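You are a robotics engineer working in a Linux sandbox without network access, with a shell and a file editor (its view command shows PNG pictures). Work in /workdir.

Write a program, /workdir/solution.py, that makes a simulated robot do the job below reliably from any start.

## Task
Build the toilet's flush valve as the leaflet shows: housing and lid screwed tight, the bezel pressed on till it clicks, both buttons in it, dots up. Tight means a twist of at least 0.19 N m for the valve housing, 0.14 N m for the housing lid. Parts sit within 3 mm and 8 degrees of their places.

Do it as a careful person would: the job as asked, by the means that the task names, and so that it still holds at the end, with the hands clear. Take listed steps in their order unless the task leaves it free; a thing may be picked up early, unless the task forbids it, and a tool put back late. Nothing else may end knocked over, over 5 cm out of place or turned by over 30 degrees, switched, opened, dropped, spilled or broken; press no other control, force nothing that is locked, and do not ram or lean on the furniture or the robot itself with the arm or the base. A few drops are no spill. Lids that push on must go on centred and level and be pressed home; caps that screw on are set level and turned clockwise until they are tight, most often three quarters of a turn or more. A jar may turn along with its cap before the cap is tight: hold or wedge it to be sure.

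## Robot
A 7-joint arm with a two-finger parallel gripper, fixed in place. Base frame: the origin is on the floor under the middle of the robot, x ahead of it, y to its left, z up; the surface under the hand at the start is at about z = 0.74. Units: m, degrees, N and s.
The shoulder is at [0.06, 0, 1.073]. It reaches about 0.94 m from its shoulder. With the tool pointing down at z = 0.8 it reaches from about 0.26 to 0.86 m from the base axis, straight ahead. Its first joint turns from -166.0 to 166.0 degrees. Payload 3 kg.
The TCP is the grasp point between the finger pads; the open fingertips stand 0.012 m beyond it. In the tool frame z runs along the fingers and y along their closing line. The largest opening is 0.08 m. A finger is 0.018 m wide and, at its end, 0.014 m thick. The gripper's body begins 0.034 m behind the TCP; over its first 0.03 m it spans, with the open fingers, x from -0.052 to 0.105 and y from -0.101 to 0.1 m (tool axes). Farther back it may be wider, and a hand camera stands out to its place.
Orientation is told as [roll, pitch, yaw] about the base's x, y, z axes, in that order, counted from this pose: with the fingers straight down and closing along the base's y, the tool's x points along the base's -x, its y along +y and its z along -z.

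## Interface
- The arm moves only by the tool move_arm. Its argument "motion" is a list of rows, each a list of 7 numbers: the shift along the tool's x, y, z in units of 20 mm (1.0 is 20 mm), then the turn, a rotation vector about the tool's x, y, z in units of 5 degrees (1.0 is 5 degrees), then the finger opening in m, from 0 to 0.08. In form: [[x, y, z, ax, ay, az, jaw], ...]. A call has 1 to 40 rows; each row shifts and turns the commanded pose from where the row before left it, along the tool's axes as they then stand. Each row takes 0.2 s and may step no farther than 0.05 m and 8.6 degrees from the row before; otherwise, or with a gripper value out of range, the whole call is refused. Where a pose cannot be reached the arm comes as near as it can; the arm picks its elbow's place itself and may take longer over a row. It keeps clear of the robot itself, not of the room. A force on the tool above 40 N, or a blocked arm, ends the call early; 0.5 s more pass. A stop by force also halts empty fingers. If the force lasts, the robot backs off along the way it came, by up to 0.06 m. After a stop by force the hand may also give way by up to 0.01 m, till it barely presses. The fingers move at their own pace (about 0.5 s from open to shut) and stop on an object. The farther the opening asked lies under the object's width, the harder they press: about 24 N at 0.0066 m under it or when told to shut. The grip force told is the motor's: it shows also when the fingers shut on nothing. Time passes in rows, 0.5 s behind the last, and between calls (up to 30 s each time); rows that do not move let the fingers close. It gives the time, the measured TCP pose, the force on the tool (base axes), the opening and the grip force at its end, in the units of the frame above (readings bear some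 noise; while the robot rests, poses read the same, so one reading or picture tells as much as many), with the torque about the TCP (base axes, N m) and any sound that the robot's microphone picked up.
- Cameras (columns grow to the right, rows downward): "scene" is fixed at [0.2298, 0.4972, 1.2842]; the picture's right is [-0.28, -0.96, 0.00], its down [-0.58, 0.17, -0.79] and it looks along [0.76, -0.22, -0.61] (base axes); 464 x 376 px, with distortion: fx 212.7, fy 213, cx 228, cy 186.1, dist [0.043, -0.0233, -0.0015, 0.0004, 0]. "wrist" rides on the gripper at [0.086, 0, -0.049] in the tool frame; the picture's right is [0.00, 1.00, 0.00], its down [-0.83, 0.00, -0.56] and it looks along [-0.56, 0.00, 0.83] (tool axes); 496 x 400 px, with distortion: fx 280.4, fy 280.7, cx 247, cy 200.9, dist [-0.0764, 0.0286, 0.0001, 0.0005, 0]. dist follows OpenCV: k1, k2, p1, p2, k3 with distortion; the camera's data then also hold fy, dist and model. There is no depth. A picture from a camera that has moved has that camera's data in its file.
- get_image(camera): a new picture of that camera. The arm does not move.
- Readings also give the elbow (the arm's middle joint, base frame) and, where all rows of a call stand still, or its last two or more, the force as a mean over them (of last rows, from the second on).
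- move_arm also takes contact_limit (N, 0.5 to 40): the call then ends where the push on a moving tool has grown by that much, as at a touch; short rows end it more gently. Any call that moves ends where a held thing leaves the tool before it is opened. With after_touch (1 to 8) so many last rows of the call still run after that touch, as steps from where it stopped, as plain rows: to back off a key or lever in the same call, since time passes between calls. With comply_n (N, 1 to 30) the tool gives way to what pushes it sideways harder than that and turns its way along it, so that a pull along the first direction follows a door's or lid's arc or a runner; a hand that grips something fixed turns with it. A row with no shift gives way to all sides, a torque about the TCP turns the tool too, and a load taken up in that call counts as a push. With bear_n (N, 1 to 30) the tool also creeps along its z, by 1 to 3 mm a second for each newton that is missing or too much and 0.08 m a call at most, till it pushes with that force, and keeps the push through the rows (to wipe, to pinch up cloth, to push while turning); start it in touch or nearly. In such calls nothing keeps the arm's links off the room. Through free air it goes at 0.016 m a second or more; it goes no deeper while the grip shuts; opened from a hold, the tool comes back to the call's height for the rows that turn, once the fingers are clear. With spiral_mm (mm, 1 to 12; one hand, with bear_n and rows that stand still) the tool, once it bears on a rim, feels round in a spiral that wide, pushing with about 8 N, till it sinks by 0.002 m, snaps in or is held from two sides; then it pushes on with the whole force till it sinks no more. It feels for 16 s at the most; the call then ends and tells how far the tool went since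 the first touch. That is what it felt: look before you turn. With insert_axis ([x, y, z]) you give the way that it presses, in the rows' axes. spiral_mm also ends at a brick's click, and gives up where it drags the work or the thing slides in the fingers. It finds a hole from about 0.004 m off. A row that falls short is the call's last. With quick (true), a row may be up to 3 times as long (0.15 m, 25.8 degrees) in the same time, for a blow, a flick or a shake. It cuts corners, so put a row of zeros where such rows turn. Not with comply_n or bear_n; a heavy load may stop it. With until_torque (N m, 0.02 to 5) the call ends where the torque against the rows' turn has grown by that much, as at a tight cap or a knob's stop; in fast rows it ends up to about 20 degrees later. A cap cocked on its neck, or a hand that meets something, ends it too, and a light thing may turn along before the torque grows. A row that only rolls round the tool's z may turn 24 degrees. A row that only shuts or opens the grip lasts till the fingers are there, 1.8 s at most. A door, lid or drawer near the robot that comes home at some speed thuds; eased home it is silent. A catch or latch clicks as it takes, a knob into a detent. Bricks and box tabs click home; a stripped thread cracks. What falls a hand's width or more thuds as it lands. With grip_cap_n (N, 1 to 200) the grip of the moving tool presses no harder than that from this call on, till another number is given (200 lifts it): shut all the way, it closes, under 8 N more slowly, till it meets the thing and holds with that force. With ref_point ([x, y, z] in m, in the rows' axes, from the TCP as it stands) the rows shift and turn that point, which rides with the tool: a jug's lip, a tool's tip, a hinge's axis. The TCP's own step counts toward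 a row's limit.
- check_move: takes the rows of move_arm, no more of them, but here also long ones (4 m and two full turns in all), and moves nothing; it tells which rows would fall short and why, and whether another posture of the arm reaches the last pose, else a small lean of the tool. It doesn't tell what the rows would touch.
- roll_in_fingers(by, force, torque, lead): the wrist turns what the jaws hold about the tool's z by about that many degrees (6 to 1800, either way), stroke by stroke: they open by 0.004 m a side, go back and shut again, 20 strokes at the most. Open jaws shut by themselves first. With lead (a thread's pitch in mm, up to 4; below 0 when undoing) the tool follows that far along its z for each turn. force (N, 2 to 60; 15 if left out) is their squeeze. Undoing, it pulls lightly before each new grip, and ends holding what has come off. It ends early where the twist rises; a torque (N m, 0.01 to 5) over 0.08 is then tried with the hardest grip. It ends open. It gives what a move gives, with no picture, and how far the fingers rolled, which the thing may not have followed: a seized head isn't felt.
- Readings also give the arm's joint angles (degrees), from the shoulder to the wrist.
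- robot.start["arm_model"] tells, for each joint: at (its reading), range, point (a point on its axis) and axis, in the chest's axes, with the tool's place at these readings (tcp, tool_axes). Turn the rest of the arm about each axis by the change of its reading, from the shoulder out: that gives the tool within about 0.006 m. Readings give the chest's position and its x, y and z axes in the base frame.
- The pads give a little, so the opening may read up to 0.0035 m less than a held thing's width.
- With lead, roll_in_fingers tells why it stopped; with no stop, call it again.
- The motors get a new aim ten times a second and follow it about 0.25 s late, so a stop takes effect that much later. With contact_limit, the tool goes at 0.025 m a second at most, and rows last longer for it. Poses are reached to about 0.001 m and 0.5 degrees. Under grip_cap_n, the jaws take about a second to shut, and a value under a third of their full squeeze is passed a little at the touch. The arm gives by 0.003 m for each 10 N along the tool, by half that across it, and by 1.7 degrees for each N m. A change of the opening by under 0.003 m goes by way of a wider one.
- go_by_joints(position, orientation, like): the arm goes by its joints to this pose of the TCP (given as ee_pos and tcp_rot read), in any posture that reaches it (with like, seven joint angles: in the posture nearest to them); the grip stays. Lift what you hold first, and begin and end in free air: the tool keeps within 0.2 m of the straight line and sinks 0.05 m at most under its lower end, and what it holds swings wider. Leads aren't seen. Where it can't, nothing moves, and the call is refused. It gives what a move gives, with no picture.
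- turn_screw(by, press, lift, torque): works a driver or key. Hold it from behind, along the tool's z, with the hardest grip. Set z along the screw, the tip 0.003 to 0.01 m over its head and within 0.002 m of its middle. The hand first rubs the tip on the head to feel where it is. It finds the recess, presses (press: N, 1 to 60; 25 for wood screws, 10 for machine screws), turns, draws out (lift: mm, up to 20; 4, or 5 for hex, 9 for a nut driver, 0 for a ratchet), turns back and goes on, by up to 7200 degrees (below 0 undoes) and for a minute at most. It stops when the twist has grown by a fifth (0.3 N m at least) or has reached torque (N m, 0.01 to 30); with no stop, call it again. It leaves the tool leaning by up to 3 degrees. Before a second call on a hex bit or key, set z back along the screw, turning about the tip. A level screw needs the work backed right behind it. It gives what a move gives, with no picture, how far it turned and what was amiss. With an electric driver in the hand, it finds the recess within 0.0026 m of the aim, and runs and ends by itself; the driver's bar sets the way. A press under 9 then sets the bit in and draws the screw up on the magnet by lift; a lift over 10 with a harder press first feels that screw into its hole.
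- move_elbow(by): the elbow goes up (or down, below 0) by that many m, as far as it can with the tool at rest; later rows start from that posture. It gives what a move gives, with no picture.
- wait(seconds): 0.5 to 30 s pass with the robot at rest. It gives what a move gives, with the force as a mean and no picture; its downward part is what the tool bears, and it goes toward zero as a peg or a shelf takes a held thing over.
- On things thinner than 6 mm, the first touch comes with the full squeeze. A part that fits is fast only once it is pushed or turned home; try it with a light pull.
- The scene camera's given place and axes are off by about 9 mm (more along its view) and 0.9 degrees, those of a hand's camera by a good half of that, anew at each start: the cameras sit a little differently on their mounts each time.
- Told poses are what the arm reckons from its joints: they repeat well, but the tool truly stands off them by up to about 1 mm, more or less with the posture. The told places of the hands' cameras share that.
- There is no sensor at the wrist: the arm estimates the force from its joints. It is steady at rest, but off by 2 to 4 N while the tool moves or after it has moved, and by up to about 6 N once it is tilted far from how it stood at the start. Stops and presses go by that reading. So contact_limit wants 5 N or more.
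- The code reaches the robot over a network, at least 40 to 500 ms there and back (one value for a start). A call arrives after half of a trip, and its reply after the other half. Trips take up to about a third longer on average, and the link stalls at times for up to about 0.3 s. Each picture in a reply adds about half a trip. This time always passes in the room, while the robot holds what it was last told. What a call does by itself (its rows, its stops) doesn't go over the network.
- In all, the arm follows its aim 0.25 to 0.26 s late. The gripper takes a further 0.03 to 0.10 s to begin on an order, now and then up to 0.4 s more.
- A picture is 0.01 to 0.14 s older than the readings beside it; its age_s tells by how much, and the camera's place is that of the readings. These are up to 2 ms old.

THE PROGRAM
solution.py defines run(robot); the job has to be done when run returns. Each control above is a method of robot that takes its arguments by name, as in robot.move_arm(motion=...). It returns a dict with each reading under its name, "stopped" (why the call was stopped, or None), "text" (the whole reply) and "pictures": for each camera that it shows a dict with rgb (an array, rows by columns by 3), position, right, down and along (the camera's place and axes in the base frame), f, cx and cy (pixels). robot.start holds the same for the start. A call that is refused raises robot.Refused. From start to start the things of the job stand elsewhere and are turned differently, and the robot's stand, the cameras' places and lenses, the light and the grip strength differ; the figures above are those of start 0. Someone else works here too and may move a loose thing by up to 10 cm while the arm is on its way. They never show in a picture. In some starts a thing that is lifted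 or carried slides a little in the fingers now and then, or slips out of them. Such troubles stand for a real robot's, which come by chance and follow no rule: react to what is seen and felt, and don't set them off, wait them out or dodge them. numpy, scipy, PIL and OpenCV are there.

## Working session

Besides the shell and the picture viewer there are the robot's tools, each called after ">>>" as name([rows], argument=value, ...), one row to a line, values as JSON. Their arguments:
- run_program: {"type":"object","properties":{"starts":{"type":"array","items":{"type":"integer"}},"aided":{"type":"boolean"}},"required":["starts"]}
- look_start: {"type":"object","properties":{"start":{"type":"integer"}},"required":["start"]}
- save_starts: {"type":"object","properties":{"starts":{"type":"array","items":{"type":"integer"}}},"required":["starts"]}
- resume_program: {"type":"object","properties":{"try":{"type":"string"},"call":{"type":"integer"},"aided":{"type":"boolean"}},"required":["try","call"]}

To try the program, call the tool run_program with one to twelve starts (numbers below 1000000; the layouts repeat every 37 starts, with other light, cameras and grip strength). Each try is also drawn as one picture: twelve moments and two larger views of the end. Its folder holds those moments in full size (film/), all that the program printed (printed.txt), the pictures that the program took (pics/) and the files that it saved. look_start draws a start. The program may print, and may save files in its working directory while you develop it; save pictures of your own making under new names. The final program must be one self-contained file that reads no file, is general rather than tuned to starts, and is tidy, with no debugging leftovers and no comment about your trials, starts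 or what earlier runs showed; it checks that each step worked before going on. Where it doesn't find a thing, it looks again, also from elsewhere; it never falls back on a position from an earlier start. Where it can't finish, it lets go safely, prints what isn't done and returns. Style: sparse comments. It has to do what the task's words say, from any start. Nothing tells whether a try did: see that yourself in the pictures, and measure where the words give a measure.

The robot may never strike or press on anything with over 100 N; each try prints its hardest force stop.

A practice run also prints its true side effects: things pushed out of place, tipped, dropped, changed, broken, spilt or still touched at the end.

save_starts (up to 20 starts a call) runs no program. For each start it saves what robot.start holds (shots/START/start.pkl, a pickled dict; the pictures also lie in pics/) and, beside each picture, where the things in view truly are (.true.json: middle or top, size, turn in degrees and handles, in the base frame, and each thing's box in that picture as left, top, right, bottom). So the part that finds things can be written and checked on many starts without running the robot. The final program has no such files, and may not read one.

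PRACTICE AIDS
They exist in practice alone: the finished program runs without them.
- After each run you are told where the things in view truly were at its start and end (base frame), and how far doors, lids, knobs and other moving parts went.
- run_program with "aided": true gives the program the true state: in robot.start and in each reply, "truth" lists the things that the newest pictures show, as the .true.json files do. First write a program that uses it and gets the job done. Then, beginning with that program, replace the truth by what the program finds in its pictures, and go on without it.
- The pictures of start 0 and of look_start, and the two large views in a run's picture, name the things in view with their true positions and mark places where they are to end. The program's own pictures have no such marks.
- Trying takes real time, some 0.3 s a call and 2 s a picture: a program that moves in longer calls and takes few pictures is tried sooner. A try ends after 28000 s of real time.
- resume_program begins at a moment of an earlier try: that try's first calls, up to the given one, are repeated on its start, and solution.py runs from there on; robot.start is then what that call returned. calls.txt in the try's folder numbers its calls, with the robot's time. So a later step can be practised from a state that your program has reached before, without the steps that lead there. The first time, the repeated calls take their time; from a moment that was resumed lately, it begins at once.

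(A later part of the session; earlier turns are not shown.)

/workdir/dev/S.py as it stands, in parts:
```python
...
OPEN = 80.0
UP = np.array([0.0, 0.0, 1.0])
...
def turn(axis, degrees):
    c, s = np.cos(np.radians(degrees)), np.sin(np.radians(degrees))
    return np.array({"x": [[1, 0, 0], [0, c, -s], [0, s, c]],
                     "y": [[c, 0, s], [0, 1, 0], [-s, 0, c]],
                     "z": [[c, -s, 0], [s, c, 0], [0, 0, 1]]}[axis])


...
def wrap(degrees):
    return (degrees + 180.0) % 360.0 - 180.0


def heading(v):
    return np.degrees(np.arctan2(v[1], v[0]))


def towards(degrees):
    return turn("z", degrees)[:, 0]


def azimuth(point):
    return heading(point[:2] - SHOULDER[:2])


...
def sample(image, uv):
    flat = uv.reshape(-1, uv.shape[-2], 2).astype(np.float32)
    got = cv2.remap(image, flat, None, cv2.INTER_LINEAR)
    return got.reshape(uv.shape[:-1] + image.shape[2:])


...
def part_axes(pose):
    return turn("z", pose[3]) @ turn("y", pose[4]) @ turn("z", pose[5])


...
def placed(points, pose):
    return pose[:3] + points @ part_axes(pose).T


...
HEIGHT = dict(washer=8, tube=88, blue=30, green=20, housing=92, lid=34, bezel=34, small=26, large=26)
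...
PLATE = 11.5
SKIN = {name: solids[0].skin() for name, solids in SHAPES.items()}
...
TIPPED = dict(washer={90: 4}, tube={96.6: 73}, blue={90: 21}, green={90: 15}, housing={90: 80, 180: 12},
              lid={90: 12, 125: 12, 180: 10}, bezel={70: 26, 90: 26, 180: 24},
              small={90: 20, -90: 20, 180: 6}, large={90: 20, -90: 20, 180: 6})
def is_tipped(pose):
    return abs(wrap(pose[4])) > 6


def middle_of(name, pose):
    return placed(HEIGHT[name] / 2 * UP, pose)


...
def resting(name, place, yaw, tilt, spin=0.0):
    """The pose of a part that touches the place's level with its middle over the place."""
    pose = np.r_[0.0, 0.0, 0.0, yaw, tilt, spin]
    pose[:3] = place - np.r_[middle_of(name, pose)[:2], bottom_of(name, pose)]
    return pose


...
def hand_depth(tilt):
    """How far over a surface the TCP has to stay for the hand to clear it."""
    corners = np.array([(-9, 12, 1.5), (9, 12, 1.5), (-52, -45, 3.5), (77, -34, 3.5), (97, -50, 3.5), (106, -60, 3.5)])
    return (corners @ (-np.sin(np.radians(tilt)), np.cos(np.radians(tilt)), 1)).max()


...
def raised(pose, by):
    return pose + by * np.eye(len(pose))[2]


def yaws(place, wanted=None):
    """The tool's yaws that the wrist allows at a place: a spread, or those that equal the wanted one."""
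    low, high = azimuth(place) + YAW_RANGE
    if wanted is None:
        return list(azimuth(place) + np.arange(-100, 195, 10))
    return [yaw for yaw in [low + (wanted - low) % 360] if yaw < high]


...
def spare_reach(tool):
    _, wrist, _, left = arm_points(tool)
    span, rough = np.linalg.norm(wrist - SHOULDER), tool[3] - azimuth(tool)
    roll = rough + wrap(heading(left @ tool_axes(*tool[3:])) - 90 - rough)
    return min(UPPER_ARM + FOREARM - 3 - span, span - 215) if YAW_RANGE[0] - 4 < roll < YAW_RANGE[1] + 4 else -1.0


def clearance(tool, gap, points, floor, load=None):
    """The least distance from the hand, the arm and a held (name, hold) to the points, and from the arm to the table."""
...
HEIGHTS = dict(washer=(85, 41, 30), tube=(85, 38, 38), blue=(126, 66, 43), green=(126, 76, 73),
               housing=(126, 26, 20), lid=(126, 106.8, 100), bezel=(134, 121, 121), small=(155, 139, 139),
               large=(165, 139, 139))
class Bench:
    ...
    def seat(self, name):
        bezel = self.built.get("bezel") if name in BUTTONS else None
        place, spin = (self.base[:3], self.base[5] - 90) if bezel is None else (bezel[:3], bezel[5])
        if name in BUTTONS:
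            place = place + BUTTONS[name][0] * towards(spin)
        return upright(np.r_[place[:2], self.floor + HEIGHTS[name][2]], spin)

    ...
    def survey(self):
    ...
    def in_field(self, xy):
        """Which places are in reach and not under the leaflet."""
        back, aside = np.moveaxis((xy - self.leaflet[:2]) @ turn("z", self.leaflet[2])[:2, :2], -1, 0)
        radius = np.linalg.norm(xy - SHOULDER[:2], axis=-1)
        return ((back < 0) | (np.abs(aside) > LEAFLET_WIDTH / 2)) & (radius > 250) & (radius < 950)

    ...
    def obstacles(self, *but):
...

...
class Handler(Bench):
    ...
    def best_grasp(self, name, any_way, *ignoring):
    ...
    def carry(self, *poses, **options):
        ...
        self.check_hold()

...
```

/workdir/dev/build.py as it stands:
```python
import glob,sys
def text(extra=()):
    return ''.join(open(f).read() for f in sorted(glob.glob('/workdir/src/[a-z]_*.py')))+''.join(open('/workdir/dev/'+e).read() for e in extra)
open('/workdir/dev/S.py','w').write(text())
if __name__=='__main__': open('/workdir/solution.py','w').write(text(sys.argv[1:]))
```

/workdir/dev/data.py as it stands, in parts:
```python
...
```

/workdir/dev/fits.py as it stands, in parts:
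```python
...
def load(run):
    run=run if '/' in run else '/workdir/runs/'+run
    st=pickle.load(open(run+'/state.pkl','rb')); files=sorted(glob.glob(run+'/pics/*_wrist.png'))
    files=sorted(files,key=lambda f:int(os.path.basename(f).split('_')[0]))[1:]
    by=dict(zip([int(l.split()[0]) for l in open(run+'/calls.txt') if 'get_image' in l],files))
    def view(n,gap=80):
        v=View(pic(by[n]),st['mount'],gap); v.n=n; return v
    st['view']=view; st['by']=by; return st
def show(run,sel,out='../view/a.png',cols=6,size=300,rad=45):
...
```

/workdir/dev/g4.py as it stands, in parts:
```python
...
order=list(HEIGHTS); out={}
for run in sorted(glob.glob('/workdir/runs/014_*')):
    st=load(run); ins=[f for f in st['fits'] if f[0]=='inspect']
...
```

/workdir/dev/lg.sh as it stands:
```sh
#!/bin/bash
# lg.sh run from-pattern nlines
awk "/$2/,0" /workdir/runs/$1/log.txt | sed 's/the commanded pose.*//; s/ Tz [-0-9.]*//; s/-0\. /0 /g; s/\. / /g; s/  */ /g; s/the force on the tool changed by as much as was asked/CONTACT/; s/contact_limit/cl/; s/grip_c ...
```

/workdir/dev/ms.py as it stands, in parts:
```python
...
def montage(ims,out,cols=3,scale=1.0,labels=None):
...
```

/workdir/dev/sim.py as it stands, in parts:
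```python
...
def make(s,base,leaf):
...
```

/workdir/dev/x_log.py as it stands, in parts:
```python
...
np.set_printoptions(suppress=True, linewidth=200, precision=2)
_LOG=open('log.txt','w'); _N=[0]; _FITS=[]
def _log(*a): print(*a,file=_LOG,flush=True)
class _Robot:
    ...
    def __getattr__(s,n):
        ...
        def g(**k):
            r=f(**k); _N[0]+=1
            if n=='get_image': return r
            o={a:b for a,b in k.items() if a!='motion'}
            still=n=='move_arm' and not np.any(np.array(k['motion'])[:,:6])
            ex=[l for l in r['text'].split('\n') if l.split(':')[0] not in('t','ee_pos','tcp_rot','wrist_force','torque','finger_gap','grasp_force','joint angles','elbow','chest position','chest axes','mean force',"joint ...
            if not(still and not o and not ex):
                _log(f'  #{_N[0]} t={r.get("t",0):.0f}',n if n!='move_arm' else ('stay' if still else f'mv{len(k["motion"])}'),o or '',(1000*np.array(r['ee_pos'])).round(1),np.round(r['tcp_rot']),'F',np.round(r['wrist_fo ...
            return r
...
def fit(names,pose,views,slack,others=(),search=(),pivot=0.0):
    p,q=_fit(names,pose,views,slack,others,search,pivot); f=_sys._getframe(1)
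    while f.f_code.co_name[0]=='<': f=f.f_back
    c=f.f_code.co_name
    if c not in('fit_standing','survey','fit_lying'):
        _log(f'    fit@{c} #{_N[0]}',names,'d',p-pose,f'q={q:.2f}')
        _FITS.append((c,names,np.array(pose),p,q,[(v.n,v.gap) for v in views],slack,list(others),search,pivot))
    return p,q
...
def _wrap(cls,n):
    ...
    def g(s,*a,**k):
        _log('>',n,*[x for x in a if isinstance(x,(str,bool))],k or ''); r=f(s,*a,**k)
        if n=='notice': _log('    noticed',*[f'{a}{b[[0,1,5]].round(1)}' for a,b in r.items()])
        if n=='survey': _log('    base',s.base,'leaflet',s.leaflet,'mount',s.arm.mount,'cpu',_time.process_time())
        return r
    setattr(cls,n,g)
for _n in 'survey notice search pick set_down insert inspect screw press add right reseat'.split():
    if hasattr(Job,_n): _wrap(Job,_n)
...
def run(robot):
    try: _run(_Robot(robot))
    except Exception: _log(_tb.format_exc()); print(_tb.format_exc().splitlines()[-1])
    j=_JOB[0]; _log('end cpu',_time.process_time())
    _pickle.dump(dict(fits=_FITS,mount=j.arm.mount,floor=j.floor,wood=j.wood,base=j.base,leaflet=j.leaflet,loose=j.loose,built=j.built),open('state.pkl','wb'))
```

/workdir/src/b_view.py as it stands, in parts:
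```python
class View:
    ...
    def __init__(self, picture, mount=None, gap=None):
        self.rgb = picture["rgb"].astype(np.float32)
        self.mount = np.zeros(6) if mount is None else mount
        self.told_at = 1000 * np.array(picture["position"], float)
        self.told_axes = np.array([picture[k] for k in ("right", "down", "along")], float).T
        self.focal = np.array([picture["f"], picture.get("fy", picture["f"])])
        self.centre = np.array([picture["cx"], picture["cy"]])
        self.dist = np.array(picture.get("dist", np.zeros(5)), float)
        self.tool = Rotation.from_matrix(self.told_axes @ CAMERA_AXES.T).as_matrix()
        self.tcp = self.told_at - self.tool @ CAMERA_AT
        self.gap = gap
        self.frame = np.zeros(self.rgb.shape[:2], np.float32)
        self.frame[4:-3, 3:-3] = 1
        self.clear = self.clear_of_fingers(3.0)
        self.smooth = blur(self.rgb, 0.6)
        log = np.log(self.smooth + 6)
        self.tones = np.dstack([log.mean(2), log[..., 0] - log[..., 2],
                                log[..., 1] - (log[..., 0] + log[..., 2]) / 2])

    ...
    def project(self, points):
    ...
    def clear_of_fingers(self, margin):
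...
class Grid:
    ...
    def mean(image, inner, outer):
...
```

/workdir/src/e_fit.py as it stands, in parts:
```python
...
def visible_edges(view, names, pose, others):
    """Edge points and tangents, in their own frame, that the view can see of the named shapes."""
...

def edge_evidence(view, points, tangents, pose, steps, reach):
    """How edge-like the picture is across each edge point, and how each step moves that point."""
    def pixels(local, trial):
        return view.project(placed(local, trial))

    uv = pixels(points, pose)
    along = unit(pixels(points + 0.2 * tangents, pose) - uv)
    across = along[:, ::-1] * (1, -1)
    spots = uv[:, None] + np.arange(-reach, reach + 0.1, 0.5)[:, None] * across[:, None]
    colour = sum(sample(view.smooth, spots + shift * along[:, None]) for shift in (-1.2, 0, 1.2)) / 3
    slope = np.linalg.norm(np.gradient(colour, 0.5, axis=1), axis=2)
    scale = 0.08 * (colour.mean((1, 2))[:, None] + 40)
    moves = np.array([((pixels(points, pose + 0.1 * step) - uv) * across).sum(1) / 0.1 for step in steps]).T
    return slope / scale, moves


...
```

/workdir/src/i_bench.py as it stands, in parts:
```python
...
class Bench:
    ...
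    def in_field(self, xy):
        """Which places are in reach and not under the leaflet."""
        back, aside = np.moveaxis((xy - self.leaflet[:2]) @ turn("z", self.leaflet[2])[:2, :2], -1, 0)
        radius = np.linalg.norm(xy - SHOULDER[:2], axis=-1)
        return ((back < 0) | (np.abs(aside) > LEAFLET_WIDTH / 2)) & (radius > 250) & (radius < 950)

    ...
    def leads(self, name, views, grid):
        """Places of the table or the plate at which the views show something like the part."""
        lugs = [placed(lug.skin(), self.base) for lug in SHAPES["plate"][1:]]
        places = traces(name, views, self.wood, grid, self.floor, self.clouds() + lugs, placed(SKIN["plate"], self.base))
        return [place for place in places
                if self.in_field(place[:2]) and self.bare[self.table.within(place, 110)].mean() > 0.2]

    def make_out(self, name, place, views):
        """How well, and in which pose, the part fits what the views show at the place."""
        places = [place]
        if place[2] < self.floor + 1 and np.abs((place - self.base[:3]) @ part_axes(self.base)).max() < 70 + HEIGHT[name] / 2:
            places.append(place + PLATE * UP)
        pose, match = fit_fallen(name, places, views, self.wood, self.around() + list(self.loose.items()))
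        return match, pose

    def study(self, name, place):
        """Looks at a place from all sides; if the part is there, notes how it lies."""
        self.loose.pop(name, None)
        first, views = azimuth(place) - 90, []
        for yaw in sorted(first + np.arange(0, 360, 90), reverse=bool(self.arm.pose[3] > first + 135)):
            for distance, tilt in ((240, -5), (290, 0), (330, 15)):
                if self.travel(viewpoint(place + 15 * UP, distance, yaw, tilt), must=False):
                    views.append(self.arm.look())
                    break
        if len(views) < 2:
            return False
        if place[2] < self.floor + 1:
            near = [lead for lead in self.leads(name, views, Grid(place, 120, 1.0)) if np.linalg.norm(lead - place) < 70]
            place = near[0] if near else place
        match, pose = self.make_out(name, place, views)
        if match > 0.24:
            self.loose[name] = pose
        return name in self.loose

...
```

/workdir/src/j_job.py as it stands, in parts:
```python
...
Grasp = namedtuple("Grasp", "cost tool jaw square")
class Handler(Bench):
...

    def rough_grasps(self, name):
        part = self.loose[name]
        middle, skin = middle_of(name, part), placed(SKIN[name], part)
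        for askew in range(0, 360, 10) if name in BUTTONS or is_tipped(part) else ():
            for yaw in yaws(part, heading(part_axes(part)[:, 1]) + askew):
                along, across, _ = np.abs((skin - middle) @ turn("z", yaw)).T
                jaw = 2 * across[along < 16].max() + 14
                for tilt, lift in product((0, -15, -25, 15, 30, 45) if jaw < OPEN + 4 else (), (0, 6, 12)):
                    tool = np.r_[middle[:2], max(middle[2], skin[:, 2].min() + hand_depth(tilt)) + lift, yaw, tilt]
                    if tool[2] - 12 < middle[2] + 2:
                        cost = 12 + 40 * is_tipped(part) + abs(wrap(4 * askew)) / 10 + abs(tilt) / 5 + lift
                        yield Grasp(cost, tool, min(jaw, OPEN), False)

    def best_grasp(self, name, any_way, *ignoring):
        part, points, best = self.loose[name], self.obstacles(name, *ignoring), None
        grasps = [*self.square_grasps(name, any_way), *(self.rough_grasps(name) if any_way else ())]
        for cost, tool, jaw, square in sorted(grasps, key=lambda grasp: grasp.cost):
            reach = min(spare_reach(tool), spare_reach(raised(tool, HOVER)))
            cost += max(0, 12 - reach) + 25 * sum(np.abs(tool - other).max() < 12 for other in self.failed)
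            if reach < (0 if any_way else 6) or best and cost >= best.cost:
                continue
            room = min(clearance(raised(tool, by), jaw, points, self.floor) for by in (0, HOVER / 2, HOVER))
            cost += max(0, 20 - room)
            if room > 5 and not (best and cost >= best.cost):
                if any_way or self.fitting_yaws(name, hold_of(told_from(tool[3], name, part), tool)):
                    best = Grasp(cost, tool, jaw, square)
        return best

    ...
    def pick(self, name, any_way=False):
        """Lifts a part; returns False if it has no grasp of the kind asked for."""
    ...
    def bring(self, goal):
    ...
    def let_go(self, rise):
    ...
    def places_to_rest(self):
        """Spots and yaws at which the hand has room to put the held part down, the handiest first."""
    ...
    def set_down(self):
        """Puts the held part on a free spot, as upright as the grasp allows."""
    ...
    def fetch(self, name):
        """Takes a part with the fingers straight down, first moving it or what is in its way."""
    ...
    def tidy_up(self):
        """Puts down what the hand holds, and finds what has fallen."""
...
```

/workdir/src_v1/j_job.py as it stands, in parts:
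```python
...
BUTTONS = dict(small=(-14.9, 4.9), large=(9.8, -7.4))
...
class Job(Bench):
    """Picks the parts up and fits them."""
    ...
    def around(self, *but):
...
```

```bash
cd /workdir/dev; cat > g5.py <<'E'
from sim import *
import re,pickle,glob
from data import truth
rng=np.random.default_rng(0); order=list(HEIGHTS)
def mk(run):
    st=pickle.load(open(run+'/state.pkl','rb')); s=int(run.split('start')[1]); return make(s,st['base'][[0,1,5]],st['leaflet']),s
runs=sorted(glob.glob('/workdir/runs/014_*'))
if sys.argv[1]=='a':
  j,_=mk('/workdir/runs/014_start7'); j.built={k:j.seat(k) for k in order[:8]}
  print('start7 room',clearance(np.r_[758.5,108.6,785.5,-30,-15],58,j.obstacles('large'),740))
  for run in runs:
    j,s=mk(run); t=time.time(); out=[]
    for name in order:
        if j.best_grasp(name,False) is None:
            g=j.best_grasp(name,True); out.append(f'{name}:'+('NONE' if g is None else f'{g.cost:.0f}{g.tool[3:]}{"" if g.square else "rough"}'))
        j.built[name]=j.seat(name); del j.loose[name]
    print(s,out,round(time.time()-t))
else:
  for name in order[1:]:
    res=[]; t=time.time()
    for run in runs[:12]*2:
        j,s=mk(run)
        for k in order[:order.index(name)]: j.built[k]=j.seat(k); del j.loose[k]
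        del j.loose[name]
        while True:
            p=j.base[:3]+rng.uniform(55,180)*towards(rng.uniform(0,360)); tilt=rng.choice(list(TIPPED[name]))
            if np.abs(p-j.base[:3]).max()<65: p=p+PLATE*UP
            pose=resting(name,p,rng.uniform(0,360),tilt); sk=placed(SKIN[name],pose)
            from scipy.spatial import cKDTree
            if cKDTree(j.obstacles()).query(sk)[0].min()>4 and j.in_field(p[:2]): break
        j.loose[name]=pose; g=j.best_grasp(name,True)
        blk=g is None and any(j.best_grasp(name,True,o) for o in j.loose if o!=name)
        res.append(('B' if blk else f'N[{s},{(p-j.base[:3])[:2]},{pose[3]:.0f},{tilt}]') if g is None else f'{g.cost:.0f}/{g.tool[4]:.0f}' if g.square else 'r')
    print(name,*res,round(time.time()-t))
E
python3 g5.py a & python3 g5.py b; wait
```

```text
start7 room -1.9916282188338457
1 ['small:17[-82.   0.]rough'] 1
10 [] 0
11 ['washer:10[ 33. -15.]', 'blue:10[204.  25.]', 'housing:3[ 54. -15.]', 'large:21[214.  30.]'] 1
2 ['washer:4[ 37. -15.]'] 1
23 ['housing:3[ 78. -15.]', 'bezel:32[189.  45.]'] 1
29 ['small:49[219.  45.]rough'] 0
4 ['small:22[ 70. -25.]rough'] 1
5 ['small:17[ 40. -25.]rough'] 1
6 ['housing:11[192.  30.]'] 0
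7 [] 1
8 ['small:25[-4.  0.]rough'] 1
9 [] 0
tube 25/-15 32/0 r B 10/-32 5/45 r r 31/0 r r 38/15 17/-32 40/-15 r 23/0 r r N[4,[-11. -57.],6,96.6] 17/0 N[6,[ 34. -53.],24,96.6] 16/15 r 20/0 30
blue r 19/-15 21/-32 18/0 6/52 r r r 21/15 r 30/0 r r 8/45 27/0 r r 19/0 14/35 r r r B 30/0 24
green 23/52 27/-15 r 29/-15 r 26/25 9/-32 18/25 8/-32 r 22/15 r r r 8/52 r r r 8/-32 r r 19/52 8/52 B 21
housing 49/-32 49/52 49/-32 49/-32 49/-32 r 20/15 13/15 49/-32 49/-32 49/-32 49/-32 50/52 49/-32 49/-32 4/35 r 49/-32 49/-32 49/-32 4/35 49/-32 4/-32 49/52 15
lid 33/-32 r r 36/-15 r 15/-15 34/0 8/-32 67/-15 r 8/-32 48/-32 19/0 23/45 16/-15 30/35 59/-32 38/-25 15/45 47/-32 31/0 8/-32 49/52 r 11
bezel 49/-32 17/-32 r 23/0 14/-32 18/52 7/-15 4/52 26/15 26/0 r 35/25 23/-15 54/45 49/-32 61/-32 22/15 14/15 50/-32 4/35 49/-32 16/0 4/52 19/0 10
small r 23/0 r r r r r r r r 42/25 r 6/-32 58/-25 44/0 r r r r 9/-25 r 6/52 r r 16
large 17/25 59/-32 51/-32 r 22/25 r r 6/-32 51/-32 r 46/25 33/0 r 23/-25 r 6/52 51/-32 62/-32 r 49/-15 r 19/25 8/-32 r 9
```

```bash
cd /workdir; python3 - <<'E'
def sub(f,a,b):
    s=open(f).read(); assert s.count(a)==1,(f,a,s.count(a)); open(f,'w').write(s.replace(a,b))
def between(f,a,b,new):
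    s=open(f).read(); i=s.index(a); j=s.index(b,i) if b else len(s); open(f,'w').write(s[:i]+new+s[j:])
between('src/j_job.py','    def rough_grasps','    def best_grasp','''    def rough_grasps(self, name):
        part = self.loose[name]
        skin, shifts = placed(SKIN[name], part), (0, 30, -20) if HEIGHT[name] > 60 else (0,)
        for shift, askew in product(shifts, range(0, 360, 10)) if name in BUTTONS or is_tipped(part) else ():
            waist = placed((HEIGHT[name] / 2 + shift) * UP, part)
            for yaw in yaws(part, heading(part_axes(part)[:, 1]) + askew):
                along, across, _ = np.abs((skin - waist) @ turn("z", yaw)).T
                jaw = 2 * across[along < 16].max() + 14
                for tilt, lift in product((0, -15, -25, 15, 30, 45) if jaw < OPEN + 4 else (), (0, 6, 12)):
                    tool = np.r_[waist[:2], max(waist[2], skin[:, 2].min() + hand_depth(tilt)) + lift, yaw, tilt]
                    cost = 12 + 40 * is_tipped(part) + (abs(wrap(4 * askew)) + abs(shift)) / 10 + abs(tilt) / 5 + lift
                    if tool[2] - 12 < waist[2] + 2:
                        yield Grasp(cost, tool, min(jaw, OPEN), False)

''')
f='dev/x_log.py'
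sub(f,"            if n=='get_image': return r\n","            if n=='get_image':\n                for t in r.get('truth',()): _TRUTH[t['name']]=t\n                return r\n            _JOINTS.append((_N[0],r['ee_pos'],r['tcp_rot'],r['joint angles']))\n")
sub(f,"_FITS=[]","_FITS=[]; _TRUTH={}; _JOINTS=[]")
sub(f,"'fit_lying'","'rated'")
sub(f,"        return r\n    setattr","""        if n=='study':
            t=[t for b,t in _TRUTH.items() if a[0] in b.split() and (a[0]!='housing' or 'lid' not in b)]; p=s.loose.get(a[0])
            _log('    studied',a[0],r,'' if p is None else (middle_of(a[0],p).round(1),p[3:].round()),'truth',[(t['centre'],t['yaw'],t.get('tilt')) for t in t])
        if n=='make_out':
            _log(f'    made out q={r[0]:.2f}',middle_of(a[0],r[1]).round(),r[1][3:].round()); _FITS.append(('made',[a[0]],a[1],r[1],r[0],[(v.n,v.gap) for v in a[2]],None,s.around()+list(s.loose.items()),(),0))
        if n=='best_grasp' and r: _log('    grasp',round(r.cost),r.tool.round(),r.square)
        if n=='leads': _log('    leads',*[p[:2].round() for p in r])
        return r
    setattr""")
sub(f,"        _log('>',n,*[x for x in a if isinstance(x,(str,bool))],k or ''); r=f(s,*a,**k)","""        if n not in('make_out','best_grasp','leads','notice'): _log('>',n,*[x for x in a if isinstance(x,(str,bool))],k or '')
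        try: r=f(s,*a,**k)
        except Trouble as e:
            if not hasattr(e,'seen'): e.seen=1; _log('!! trouble',e); print(f'#{_N[0]}',e)
            raise""")
sub(f,"press add right reseat'","add study make_out best_grasp leads put_on tidy_up withdraw'")
sub(f,"built=j.built)","built=j.built,joints=_JOINTS)")
E
cat > dev/x_tip.py <<'E'

def run(robot):
    job=Job(robot); job.survey(); arm=job.arm
    rng=np.random.default_rng(int(abs(job.loose['lid'][0])*100))
    for name in TIPNAMES:
        try:
            _log('=== drop',name)
            if not(job.pick(name) or job.pick(name,True)): continue
            spot,tool=next(job.places_to_rest())
            tool[4]=70 if name not in('tube','housing') else 45; tool[2]=job.floor+(105 if name in('tube','housing') else 55)
            for yaw in rng.permutation(yaws(spot)):
                tool[3]=yaw
                if clearance(tool,80,job.obstacles(),job.floor,job.load)>15 and spare_reach(tool)>10 and abs(wrap(yaw-azimuth(spot)-180))>50: break
            job.bring(tool); job.let_go(80); job.fallen[name]=arm.pose; t0=arm.reply['t']
            job.tidy_up(); first=job.loose[name][4]
            job.fetch(name); job.set_down(); print(name,'tilt',round(first),'ok',round(arm.reply['t']-t0),end='; ')
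        except Trouble as e:
            print(name,'FAIL',e,end='; ')
            try: job.tidy_up()
            except Trouble: pass
TIPNAMES=['small','large','tube','blue','lid','bezel','housing','green']
E
cd dev; python3 build.py x_tip.py x_log.py
```

```text
(no output)
```

>>> run_program(starts=[3,10], aided=true)

```text
start 3: the program ran to its end; ended at 277 s after 144 calls; force stops 0; side effects: none; picture: runs/016_start3/film.png
truly, at the start (base frame, m): seal washer middle [0.725, 0.175, 0.744], turned 167.0 degrees; overflow tube middle [0.674, 0.271, 0.784], turned 20.0 degrees; blue float middle [0.512, 0.252, 0.755], turned 67.0 degrees; green float middle [0.618, -0.144, 0.75], turned -101.0 degrees; large flush button middle [0.717, -0.034, 0.753], turned 72.0 degrees; small flush button middle [0.507, 0.416, 0.753], turned 48.0 degrees; valve housing middle [0.473, 0.097, 0.786], turned -161.0 degrees; housing lid middle [0.779, -0.194, 0.757], turned 167.0 degrees; button bezel middle [0.752, 0.332, 0.757], turned 112.0 degrees
truly, at the end (base frame, m): seal washer middle [0.725, 0.175, 0.744], turned 167.0 degrees; overflow tube middle [0.674, 0.271, 0.784], turned 20.0 degrees; blue float middle [0.512, 0.252, 0.755], turned 67.0 degrees; green float middle [0.618, -0.144, 0.75], turned -101.0 degrees; large flush button middle [0.717, -0.034, 0.753], turned 72.0 degrees; small flush button middle [0.562, 0.358, 0.753], turned -144.0 degrees; valve housing middle [0.473, 0.097, 0.786], turned -161.0 degrees; housing lid middle [0.779, -0.194, 0.757], turned 167.0 degrees; button bezel middle [0.752, 0.332, 0.757], turned 112.0 degrees; leaflet middle [0.926, 0.105, 0.873], turned -87.0 degrees
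small tilt 90 ok 124; IndexError: arrays used as indices must be of integer (or boolean) type

start 10: the program ran to its end; ended at 178 s after 87 calls; force stops 0; side effects: none; picture: runs/016_start10/film.png
truly, at the start (base frame, m): seal washer middle [0.482, 0.049, 0.744], turned -38.0 degrees; overflow tube middle [0.682, 0.029, 0.784], turned 95.0 degrees; blue float middle [0.453, 0.248, 0.755], turned -174.0 degrees; green float middle [0.737, 0.279, 0.75], turned -79.0 degrees; large flush button middle [0.619, -0.035, 0.753], turned 77.0 degrees; small flush button middle [0.759, 0.352, 0.753], turned 45.0 degrees; valve housing middle [0.472, 0.432, 0.786], turned 41.0 degrees; housing lid middle [0.562, -0.172, 0.757], turned -72.0 degrees; button bezel middle [0.507, 0.33, 0.757], turned -155.0 degrees
truly, at the end (base frame, m): seal washer middle [0.482, 0.049, 0.744], turned -38.0 degrees; overflow tube middle [0.682, 0.029, 0.784], turned 95.0 degrees; blue float middle [0.453, 0.248, 0.755], turned -174.0 degrees; green float middle [0.737, 0.279, 0.75], turned -79.0 degrees; large flush button middle [0.619, -0.035, 0.753], turned 77.0 degrees; small flush button middle [0.759, 0.353, 0.753], turned 45.0 degrees; valve housing middle [0.472, 0.432, 0.786], turned 41.0 degrees; housing lid middle [0.562, -0.172, 0.757], turned -72.0 degrees; button bezel middle [0.507, 0.33, 0.757], turned -155.0 degrees; leaflet middle [0.929, 0.09, 0.873], turned -96.0 degrees
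IndexError: arrays used as indices must be of integer (or boolean) type
```

```bash
cd /workdir; grep -A14 Traceback runs/016_start10/log.txt | tail -12; grep -B1 -A3 "IndexError" runs/016_start10/log.txt | head; dev/lg.sh 016_start3 "=== drop small" 70 150 | grep -v "stay\|noticed"
```

```text
         ~~~~^^^^^^^^^^^^^^^
  File "solution.py", line 1514, in run
    job.tidy_up(); first=job.loose[name][4]
    ~~~~~~~~~~~^^
  File "solution.py", line 1561, in g
    try: r=f(s,*a,**k)
           ~^^^^^^^^^^
  File "solution.py", line 1348, in tidy_up
    self.search(name, self.fallen.pop(name))
    ~~~~~~~~~~~^^^^^^^^^^^^^^^^^^^^^^^^^^^^^
  File "solution.py", line 1561, in g
    try: r=f(s,*a,**k)
                        ~~~~^^^^^^^
IndexError: arrays used as indices must be of integer (or boolean) type

end cpu 77.274035705
=== drop small
> pick small 
 grasp 0 [509 419 769 49 0.] True
 #45 t=97 mv20 [508.4 418.5 834.6] [0 0 49.] F [ 2 -1 1.] gap 53.0 0.1 
 #48 t=100 mv1 [510.2 419.2 824.7] [ 0 0 49.] F [ 3 0 -1.] gap 53.0 0.1 
 #49 t=103 mv2 {'cl': 12} [509.9 418.7 769.5] [ 0 0 49.] F [3 2 2.] gap 53.0 0.1 
 fit@close_on #51 ['small'] d [ 0.04 -0.15 0 0 0 -0.2 ] q=0.54
 #52 t=105 mv1 {'cl': 12} [509.9 418.6 769.6] [ 0 0 49.] F [4 1 2.] gap 53.0 0.1 
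 fit@close_on #55 ['small'] d [ 0.37 0.27 -0.11 0 0 -0.17] q=0.59
 fit@close_on #55 ['small'] d [ 0.37 0.27 -0.11 0 0 -0.17] q=0.59
 #56 t=109 mv2 [509.4 418.7 789.6] [ 0 0 49.] F [2 1 0.] gap 36.0 40.8 
 #57 t=113 mv18 [525.1 395.4 795.8] [ 0 70 151.] F [ 0 -2 2.] gap 36.0 41.3 
 #59 t=116 mv5 [524.7 394.7 875.3] [ 1 70 151.] F [ 0 0 1.] gap 50.0 0.1 
> tidy_up 
> search small 
 #61 t=123 mv21 [ 510.3 383.6 1033.8] [ 0 22 40.] F [0 1 1.] gap 80.1 0.1 
 #64 t=128 mv14 [ 536.8 380.1 1034.2] [ 0 22 131.] F [ 1 -1 0.] gap 80.1 0.1 
 #67 t=132 mv14 [ 539.2 407.2 1033.7] [ 0 22 -140.] F [2 0 1.] gap 80.1 0.1 
 leads [555 375.] [636 167.]
 made out q=0.43 [558 378 748.] [325 90 -0.]
 made out q=0.41 [644 151 747.] [ 90 -89 -0.]
> study small 
 #70 t=166 mv9 [608.9 415.5 899.8] [ 0 -5 -143.] F [3 1 2.] gap 80.1 0.0 
 #73 t=170 mv14 [596.2 329.1 899.6] [ 0 -5 128.] F [1 2 1.] gap 80.1 0.1 
 #76 t=175 mv14 [509.5 341.6 899.8] [0 -5 37.] F [2 0 1.] gap 80.1 0.0 
 #79 t=180 mv14 [522.3 427.4 899.6] [ 0 -5 -53.] F [ 2 -1 0.] gap 80.1 0.1 
 leads [555 376.]
 made out q=0.39 [556 376 748.] [145 90 0.]
 studied small True (array([555.9, 376.2, 748.1]), array([145., 90., 0.])) truth [([0.557, 0.377, 0.748], 58.0, 90)]
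> pick small 
> pick small {'any_way': True}
 grasp 6 [550 380 757 145 52.] True
 #83 t=196 mv29 [550.8 379.6 822.2] [ -1 52 145.] F [0 0 2.] gap 53.0 0.0 
 fit@see_again #85 ['small'] d [-0.06 0.12 0 -0.64 0 0 ] q=0.43
 #86 t=198 mv1 [550.3 380.6 811.7] [ 0 52 145.] F [2 0 2.] gap 53.0 0.1 
 #87 t=201 mv2 {'cl': 12} [551 379.9 756.6] [ 0 52 145.] F [ 1 -3 2.] gap 53.0 0.1 
 fit@close_on #89 ['small'] d [ 0.04 0.14 0 0 0 0 ] q=0.41
 #90 t=203 mv1 {'cl': 12} [550.9 379.9 756.8] [ 0 52 145.] F [ 2 -3 2.] gap 53.0 0.0 
 fit@close_on #93 ['small'] d [-0.11 -0.23 0.48 0 0 0 ] q=0.38
 fit@close_on #93 ['small'] d [-0.11 -0.23 0.48 0 0 0 ] q=0.38
 #94 t=207 mv2 [550.9 380.3 776.5] [ 0 52 145.] F [0 0 2.] gap 35.5 40.8 
> tidy_up 
> set_down 
 #95 t=211 mv16 [568.4 362.5 781.3] [ 0 -34 -145.] F [ 1 0 1.] gap 35.5 41.1 
 fit@look_at_hold #97 ['small'] d [ 0.18 0.09 -0.02 0 0 0 ] q=0.50
 fit@slid #97 ['small'] d [ 0.49 0.22 -0.02 0 -0.4 0 ] q=0.51
 fit@slid #97 ['small'] d [2.67 2.22 2.34 0 0.65 0 ] q=0.56
 #98 t=214 mv2 {'cl': 7} [567.9 362.5 761.3] [ 0 -34 -144.] F [1 0 1.] gap 35.5 41.0 stopped in row 2: CONTACT; 
 #100 t=218 mv4 [568.5 362.1 825.5] [ 0 -34 -144.] F [ 2 0 -0.] gap 49.6 0.0 
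> pick small 
 grasp 0 [557 355 769 216 0.] True
 #102 t=221 mv7 [559 353.5 833.6] [ 0 0 -144.] F [ 1 -1 -0.] gap 52.5 0.0 
 #105 t=224 mv1 [557.5 354.8 824.6] [ 0 0 -144.] F [0 0 1.] gap 52.5 0.1 
 #106 t=227 mv2 {'cl': 12} [557.8 355.4 769 ] [ 0 0 -144.] F [-1 -1 0.] gap 52.5 0.1 
 fit@close_on #108 ['small'] d [-0.04 0.27 0 0 0 0.07] q=0.64
 #109 t=229 mv1 {'cl': 12} [557.8 355.4 769.3] [ 0 0 -144.] F [-1 -1 0.] gap 52.5 0.0 
```

```bash
cd /workdir/dev; cat > g6.py <<'E'
from fits import *
ims=[];lab=[]
for run in sys.argv[1:]:
    a,b=show(run,lambda c,n,k:c=='made',size=200,rad=50); ims+=a; lab+=b
montage(ims,'../view/a.png',7,1.0,lab); print(len(ims))
E
python3 g6.py 016_start3 016_start10; grep -A3 "leads" ../runs/016_start3/log.txt | grep "leads\|made" ; grep "leads\|made" ../runs/016_start10/log.txt
```

```text
16
    leads [555. 375.] [636. 167.]
    made out q=0.43 [558. 378. 748.] [325.  90.  -0.]
    made out q=0.41 [644. 151. 747.] [ 90. -89.  -0.]
    leads [555. 376.]
    made out q=0.39 [556. 376. 748.] [145.  90.   0.]
    leads [715. -35.] [558. 328.] [ 450. -237.]
    made out q=0.46 [716. -34. 753.] [ 0.  0. 73.]
    leads [212. 235.] [ 283. -513.] [765. 357.] [406. 842.] [590. 203.]
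    made out q=0.39 [760. 354. 754.] [ 0.  0. 45.]
    made out q=0.45 [213. 237. 754.] [142. 180.  -0.]
```

View /workdir/view/a.png

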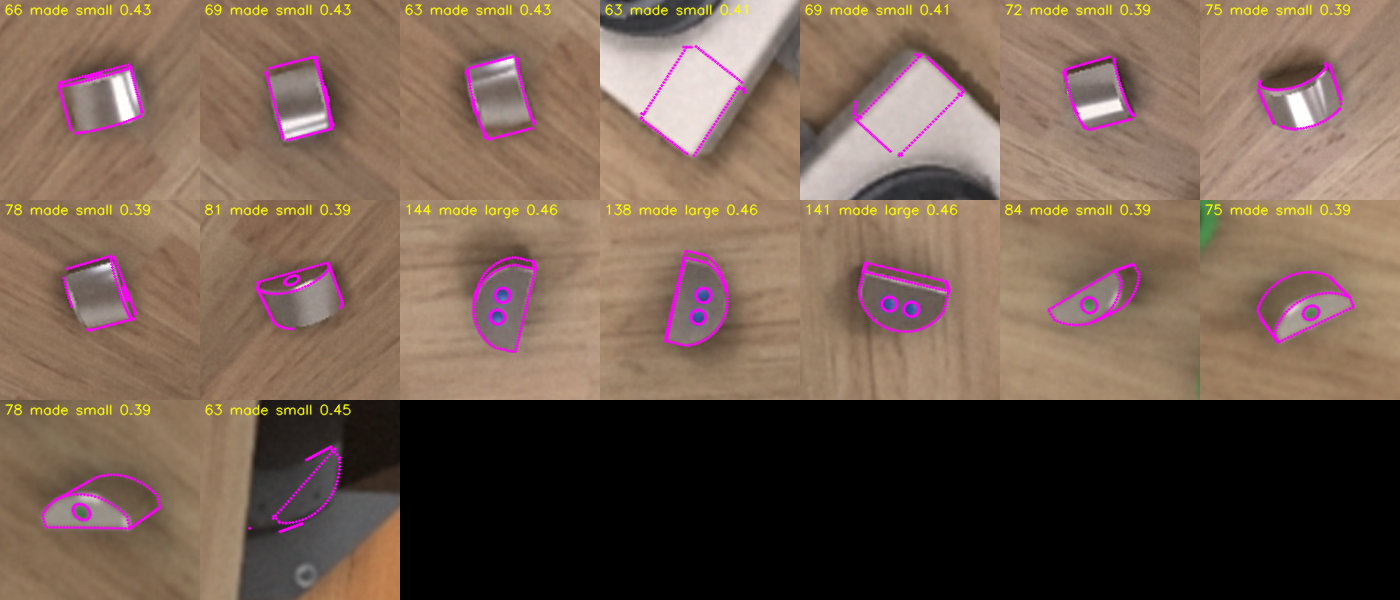

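```bash
cd /workdir; dev/lg.sh 016_start10 "=== drop small" 14 150; dev/lg.sh 016_start3 "=== drop large" 14 150
```

```text
=== drop small
> pick small 
 grasp 3 [764 356 770 224 0.] True
 #44 t=100 stay {'cap': 200} [602 155.5 911.6] [ 0 15 -75.] F [ 0 -1 -2.] gap 53.0 0.0 
 #45 t=109 mv40 [763.1 356.4 872.3] [ 0 0 -136.] F [ 0 0 -0.] gap 53.0 0.0 
 #46 t=110 mv1 [763 356.1 833.8] [ 0 0 -136.] F [-1 1 -2.] gap 53.0 0.1 
 noticed green[737.9 279.5 0 ] small[760.3 352.5 44.7]
 #49 t=113 mv1 [762.8 355.4 824.3] [ 0 0 -136.] F [-1 0 -1.] gap 53.0 0.0 
 #50 t=116 mv2 {'cl': 12} [762.8 354.7 769.1] [ 0 0 -136.] F [0 1 0.] gap 53.0 0.0 
 fit@close_on #52 ['small'] d [-0.54 -0.26 0 0 0 0.05] q=0.50
 #53 t=119 mv1 {'cl': 12} [762.7 354.8 769 ] [ 0 0 -136.] F [0 1 0.] gap 53.0 0.1 
 #54 t=120 stay {'cap': 200} [761.9 354.8 769.5] [ 0 0 -136.] F [-1 2 -1.] gap 36.2 26.0 
 fit@close_on #56 ['small'] d [ 0.47 0.26 -0.02 0 0 0.91] q=0.13
 fit@close_on #56 ['small'] d [-0.64 -0.75 0.66 0 0 0.4 ] q=0.50
=== drop large
> pick large 
 grasp 0 [713 -41 769 72 0.] True
 #120 t=242 stay {'cap': 200} [557.6 355.3 833.7] [ 0 0 -144.] F [ 2 0 -0.] gap 58.0 0.0 
 #121 t=247 mv20 [714 -41.1 835.2] [0 0 72.] F [2 1 1.] gap 58.0 0.0 
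 noticed large[715.8 -33.9 71.9]
 #124 t=249 mv1 [714.3 -41.2 824.8] [0 0 72.] F [ 2 -2 2.] gap 58.0 0.1 
 #125 t=252 mv2 {'cl': 12} [714.4 -41 769.3] [0 0 72.] F [0 0 1.] gap 58.0 0.0 
 fit@close_on #127 ['large'] d [ 0.43 0.19 0 0 0 -0.21] q=0.56
 #128 t=254 mv1 {'cl': 12} [714.3 -41.1 769.2] [0 0 72.] F [ 0 0 1.] gap 58.0 0.1 
 #129 t=256 stay {'cap': 200} [714.3 -41.1 769.2] [0 0 72.] F [ 0 0 1.] gap 41.0 41.0 
 fit@close_on #131 ['large'] d [-0.04 0.26 -0.07 0 0 -0.19] q=0.63
 fit@close_on #131 ['large'] d [-0.04 0.26 -0.07 0 0 -0.19] q=0.63
 #132 t=258 mv2 [714.3 -41 789.3] [0 0 72.] F [1 1 2.] gap 41.0 41.2 
```

```bash
cd /workdir; cat > dev/ed.py <<'E'
def sub(f,a,b):
    f='/workdir/'+f; s=open(f).read(); assert s.count(a)==1,(f,a,s.count(a)); open(f,'w').write(s.replace(a,b))
def between(f,a,b,new):
    f='/workdir/'+f; s=open(f).read(); i=s.index(a); j=s.index(b,i) if b else len(s); open(f,'w').write(s[:i]+new+s[j:])
E
cd dev; python3 - <<'E'
from ed import *
sub('src/b_view.py','''        self.clear = self.clear_of_fingers(3.0)
''','''        self.clear = self.clear_of_fingers(3.0)
        self.unexplained = np.ones_like(self.frame)
''')
sub('src/e_fit.py','''    slope = np.linalg.norm(np.gradient(colour, 0.5, axis=1), axis=2)
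''','''    slope = np.linalg.norm(np.gradient(colour, 0.5, axis=1), axis=2) * sample(view.unexplained, spots)
''')
sub('src/e_fit.py','''def edge_evidence(''','''def discount(view, names, pose, others):
    """Keeps the edges of a known thing from counting as evidence for anything else."""
    points, tangents = visible_edges(view, names, pose, others)
    strokes = view.project(placed(np.stack([points - 3 * tangents, points + 3 * tangents], 1), pose))
    cv2.polylines(view.unexplained, np.int32(strokes.round()), False, 0, 5)


def edge_evidence(''')
sub('src/i_bench.py','''        places = [place]
        if place[2]''','''        if len(views) < 2:
            return 0.0, None
        for view in views:
            discount(view, ["base", "plate"], self.base, self.built.items())
        places = [place]
        if place[2]''')
sub('src/i_bench.py','(radius > 250)','(radius > 290)')
sub('src/i_bench.py','.mean() > 0.2]','.mean() > 0.3]')
sub('src/i_bench.py','''        if len(views) < 2:
            return False
        if place[2] < self.floor + 1:''','''        if views and place[2] < self.floor + 1:''')
sub('dev/x_log.py',"if n=='make_out':","if n=='make_out' and r[0]:")
sub('dev/x_tip.py',"            job.bring(tool);","            job.carry(raised(arm.pose,50)); print('' if job.bring(tool) else 'nobring',end='');")
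sub('dev/x_tip.py',"tool[4]=70 if","tool[4]=66 if")
sub('dev/x_tip.py',"job.fetch(name); job.set_down();","job.fetch(name); job.set_down(); job.failed.clear();")
E
cat > g7.py <<'E'
from fits import *
for run in sys.argv[1:]:
    st=load(run)
    for c,names,p0,p,q,vs,_,others,*_ in st['fits']:
        if c=='made':
            j=Job.__new__(Job); j.base=st['base']; j.floor=st['floor']; j.wood=st['wood']; j.built={}; j.loose={k:v for k,v in others[1:]}
            r=j.make_out(names[0],p0,[st['view'](n,g) for n,g in vs]); print(run,vs[0][0],names[0],p0[:2].round(),f'{q:.2f}->{r[0]:.2f}',None if r[1] is None else r[1][3:].round())
E
python3 g7.py 016_start3 016_start10; python3 build.py x_tip.py x_log.py
```

```text
016_start3 66 small [555. 375.] 0.43->0.43 [325.  90.  -0.]
016_start3 63 small [636. 167.] 0.41->0.08 [ 90. -90.   0.]
016_start3 72 small [555. 376.] 0.39->0.39 [145.  90.   0.]
016_start3 144 large [716. -34.] 0.46->0.46 [ 0.  0. 73.]
016_start10 84 small [760. 354.] 0.39->0.39 [ 0.  0. 45.]
016_start10 63 small [212. 235.] 0.45->0.00 None
```

>>> run_program(starts=[3,10], aided=true)

```text
start 3: the program ran to its end; ended at 1620 s after 852 calls; force stops 0; side effects: none; picture: runs/017_start3/film.png
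truly, at the start (base frame, m): seal washer middle [0.725, 0.175, 0.744], turned 167.0 degrees; overflow tube middle [0.674, 0.271, 0.784], turned 20.0 degrees; blue float middle [0.512, 0.252, 0.755], turned 67.0 degrees; green float middle [0.618, -0.144, 0.75], turned -101.0 degrees; large flush button middle [0.717, -0.034, 0.753], turned 72.0 degrees; small flush button middle [0.507, 0.416, 0.753], turned 48.0 degrees; valve housing middle [0.473, 0.097, 0.786], turned -161.0 degrees; housing lid middle [0.779, -0.194, 0.757], turned 167.0 degrees; button bezel middle [0.752, 0.332, 0.757], turned 112.0 degrees
truly, at the end (base frame, m): seal washer middle [0.725, 0.175, 0.744], turned 167.0 degrees; overflow tube middle [0.642, 0.258, 0.784], turned 44.0 degrees; blue float middle [0.502, 0.258, 0.755], turned 131.0 degrees; green float middle [0.602, -0.082, 0.75], turned 132.0 degrees; large flush button middle [0.682, -0.042, 0.753], turned -144.0 degrees; small flush button middle [0.482, 0.378, 0.753], turned -148.0 degrees; valve housing middle [0.444, 0.137, 0.786], turned -96.0 degrees; housing lid middle [0.722, -0.142, 0.757], turned -92.0 degrees; button bezel middle [0.622, 0.397, 0.757], turned -98.0 degrees; leaflet middle [0.926, 0.105, 0.873], turned -87.0 degrees
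small tilt -90 ok 235; large FAIL the large is out of reach; tube tilt 97 ok 100; blue tilt 0 ok 68; lid tilt 125 ok 139; bezel tilt 70 ok 125; housing tilt 90 ok 101; green tilt 0 ok 71;

start 10: the program ran to its end; ended at 2102 s after 1028 calls; force stops 0; side effects: none; picture: runs/017_start10/film.png
truly, at the start (base frame, m): seal washer middle [0.482, 0.049, 0.744], turned -38.0 degrees; overflow tube middle [0.682, 0.029, 0.784], turned 95.0 degrees; blue float middle [0.453, 0.248, 0.755], turned -174.0 degrees; green float middle [0.737, 0.279, 0.75], turned -79.0 degrees; large flush button middle [0.619, -0.035, 0.753], turned 77.0 degrees; small flush button middle [0.759, 0.352, 0.753], turned 45.0 degrees; valve housing middle [0.472, 0.432, 0.786], turned 41.0 degrees; housing lid middle [0.562, -0.172, 0.757], turned -72.0 degrees; button bezel middle [0.507, 0.33, 0.757], turned -155.0 degrees
truly, at the end (base frame, m): seal washer middle [0.482, 0.049, 0.744], turned -38.0 degrees; overflow tube middle [0.67, 0.002, 0.784], turned 158.0 degrees; blue float middle [0.43, 0.263, 0.755], turned 56.0 degrees; green float middle [0.69, 0.284, 0.75], turned -78.0 degrees; large flush button middle [0.55, -0.016, 0.753], turned -142.0 degrees; small flush button middle [0.607, 0.367, 0.748], turned 122.0 degrees; valve housing middle [0.49, 0.384, 0.786], turned 48.0 degrees; housing lid middle [0.569, -0.117, 0.757], turned -98.0 degrees; button bezel middle [0.551, 0.304, 0.757], turned -140.0 degrees; leaflet middle [0.929, 0.09, 0.873], turned -96.0 degrees
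small FAIL the small is out of reach; large FAIL the large is out of reach; tube tilt 97 ok 129; blue tilt 0 ok 74; lid tilt 125 ok 180; nobringbezel tilt 0 ok 103; housing tilt 90 ok 106; nobringgreen tilt 0 ok 66;
```

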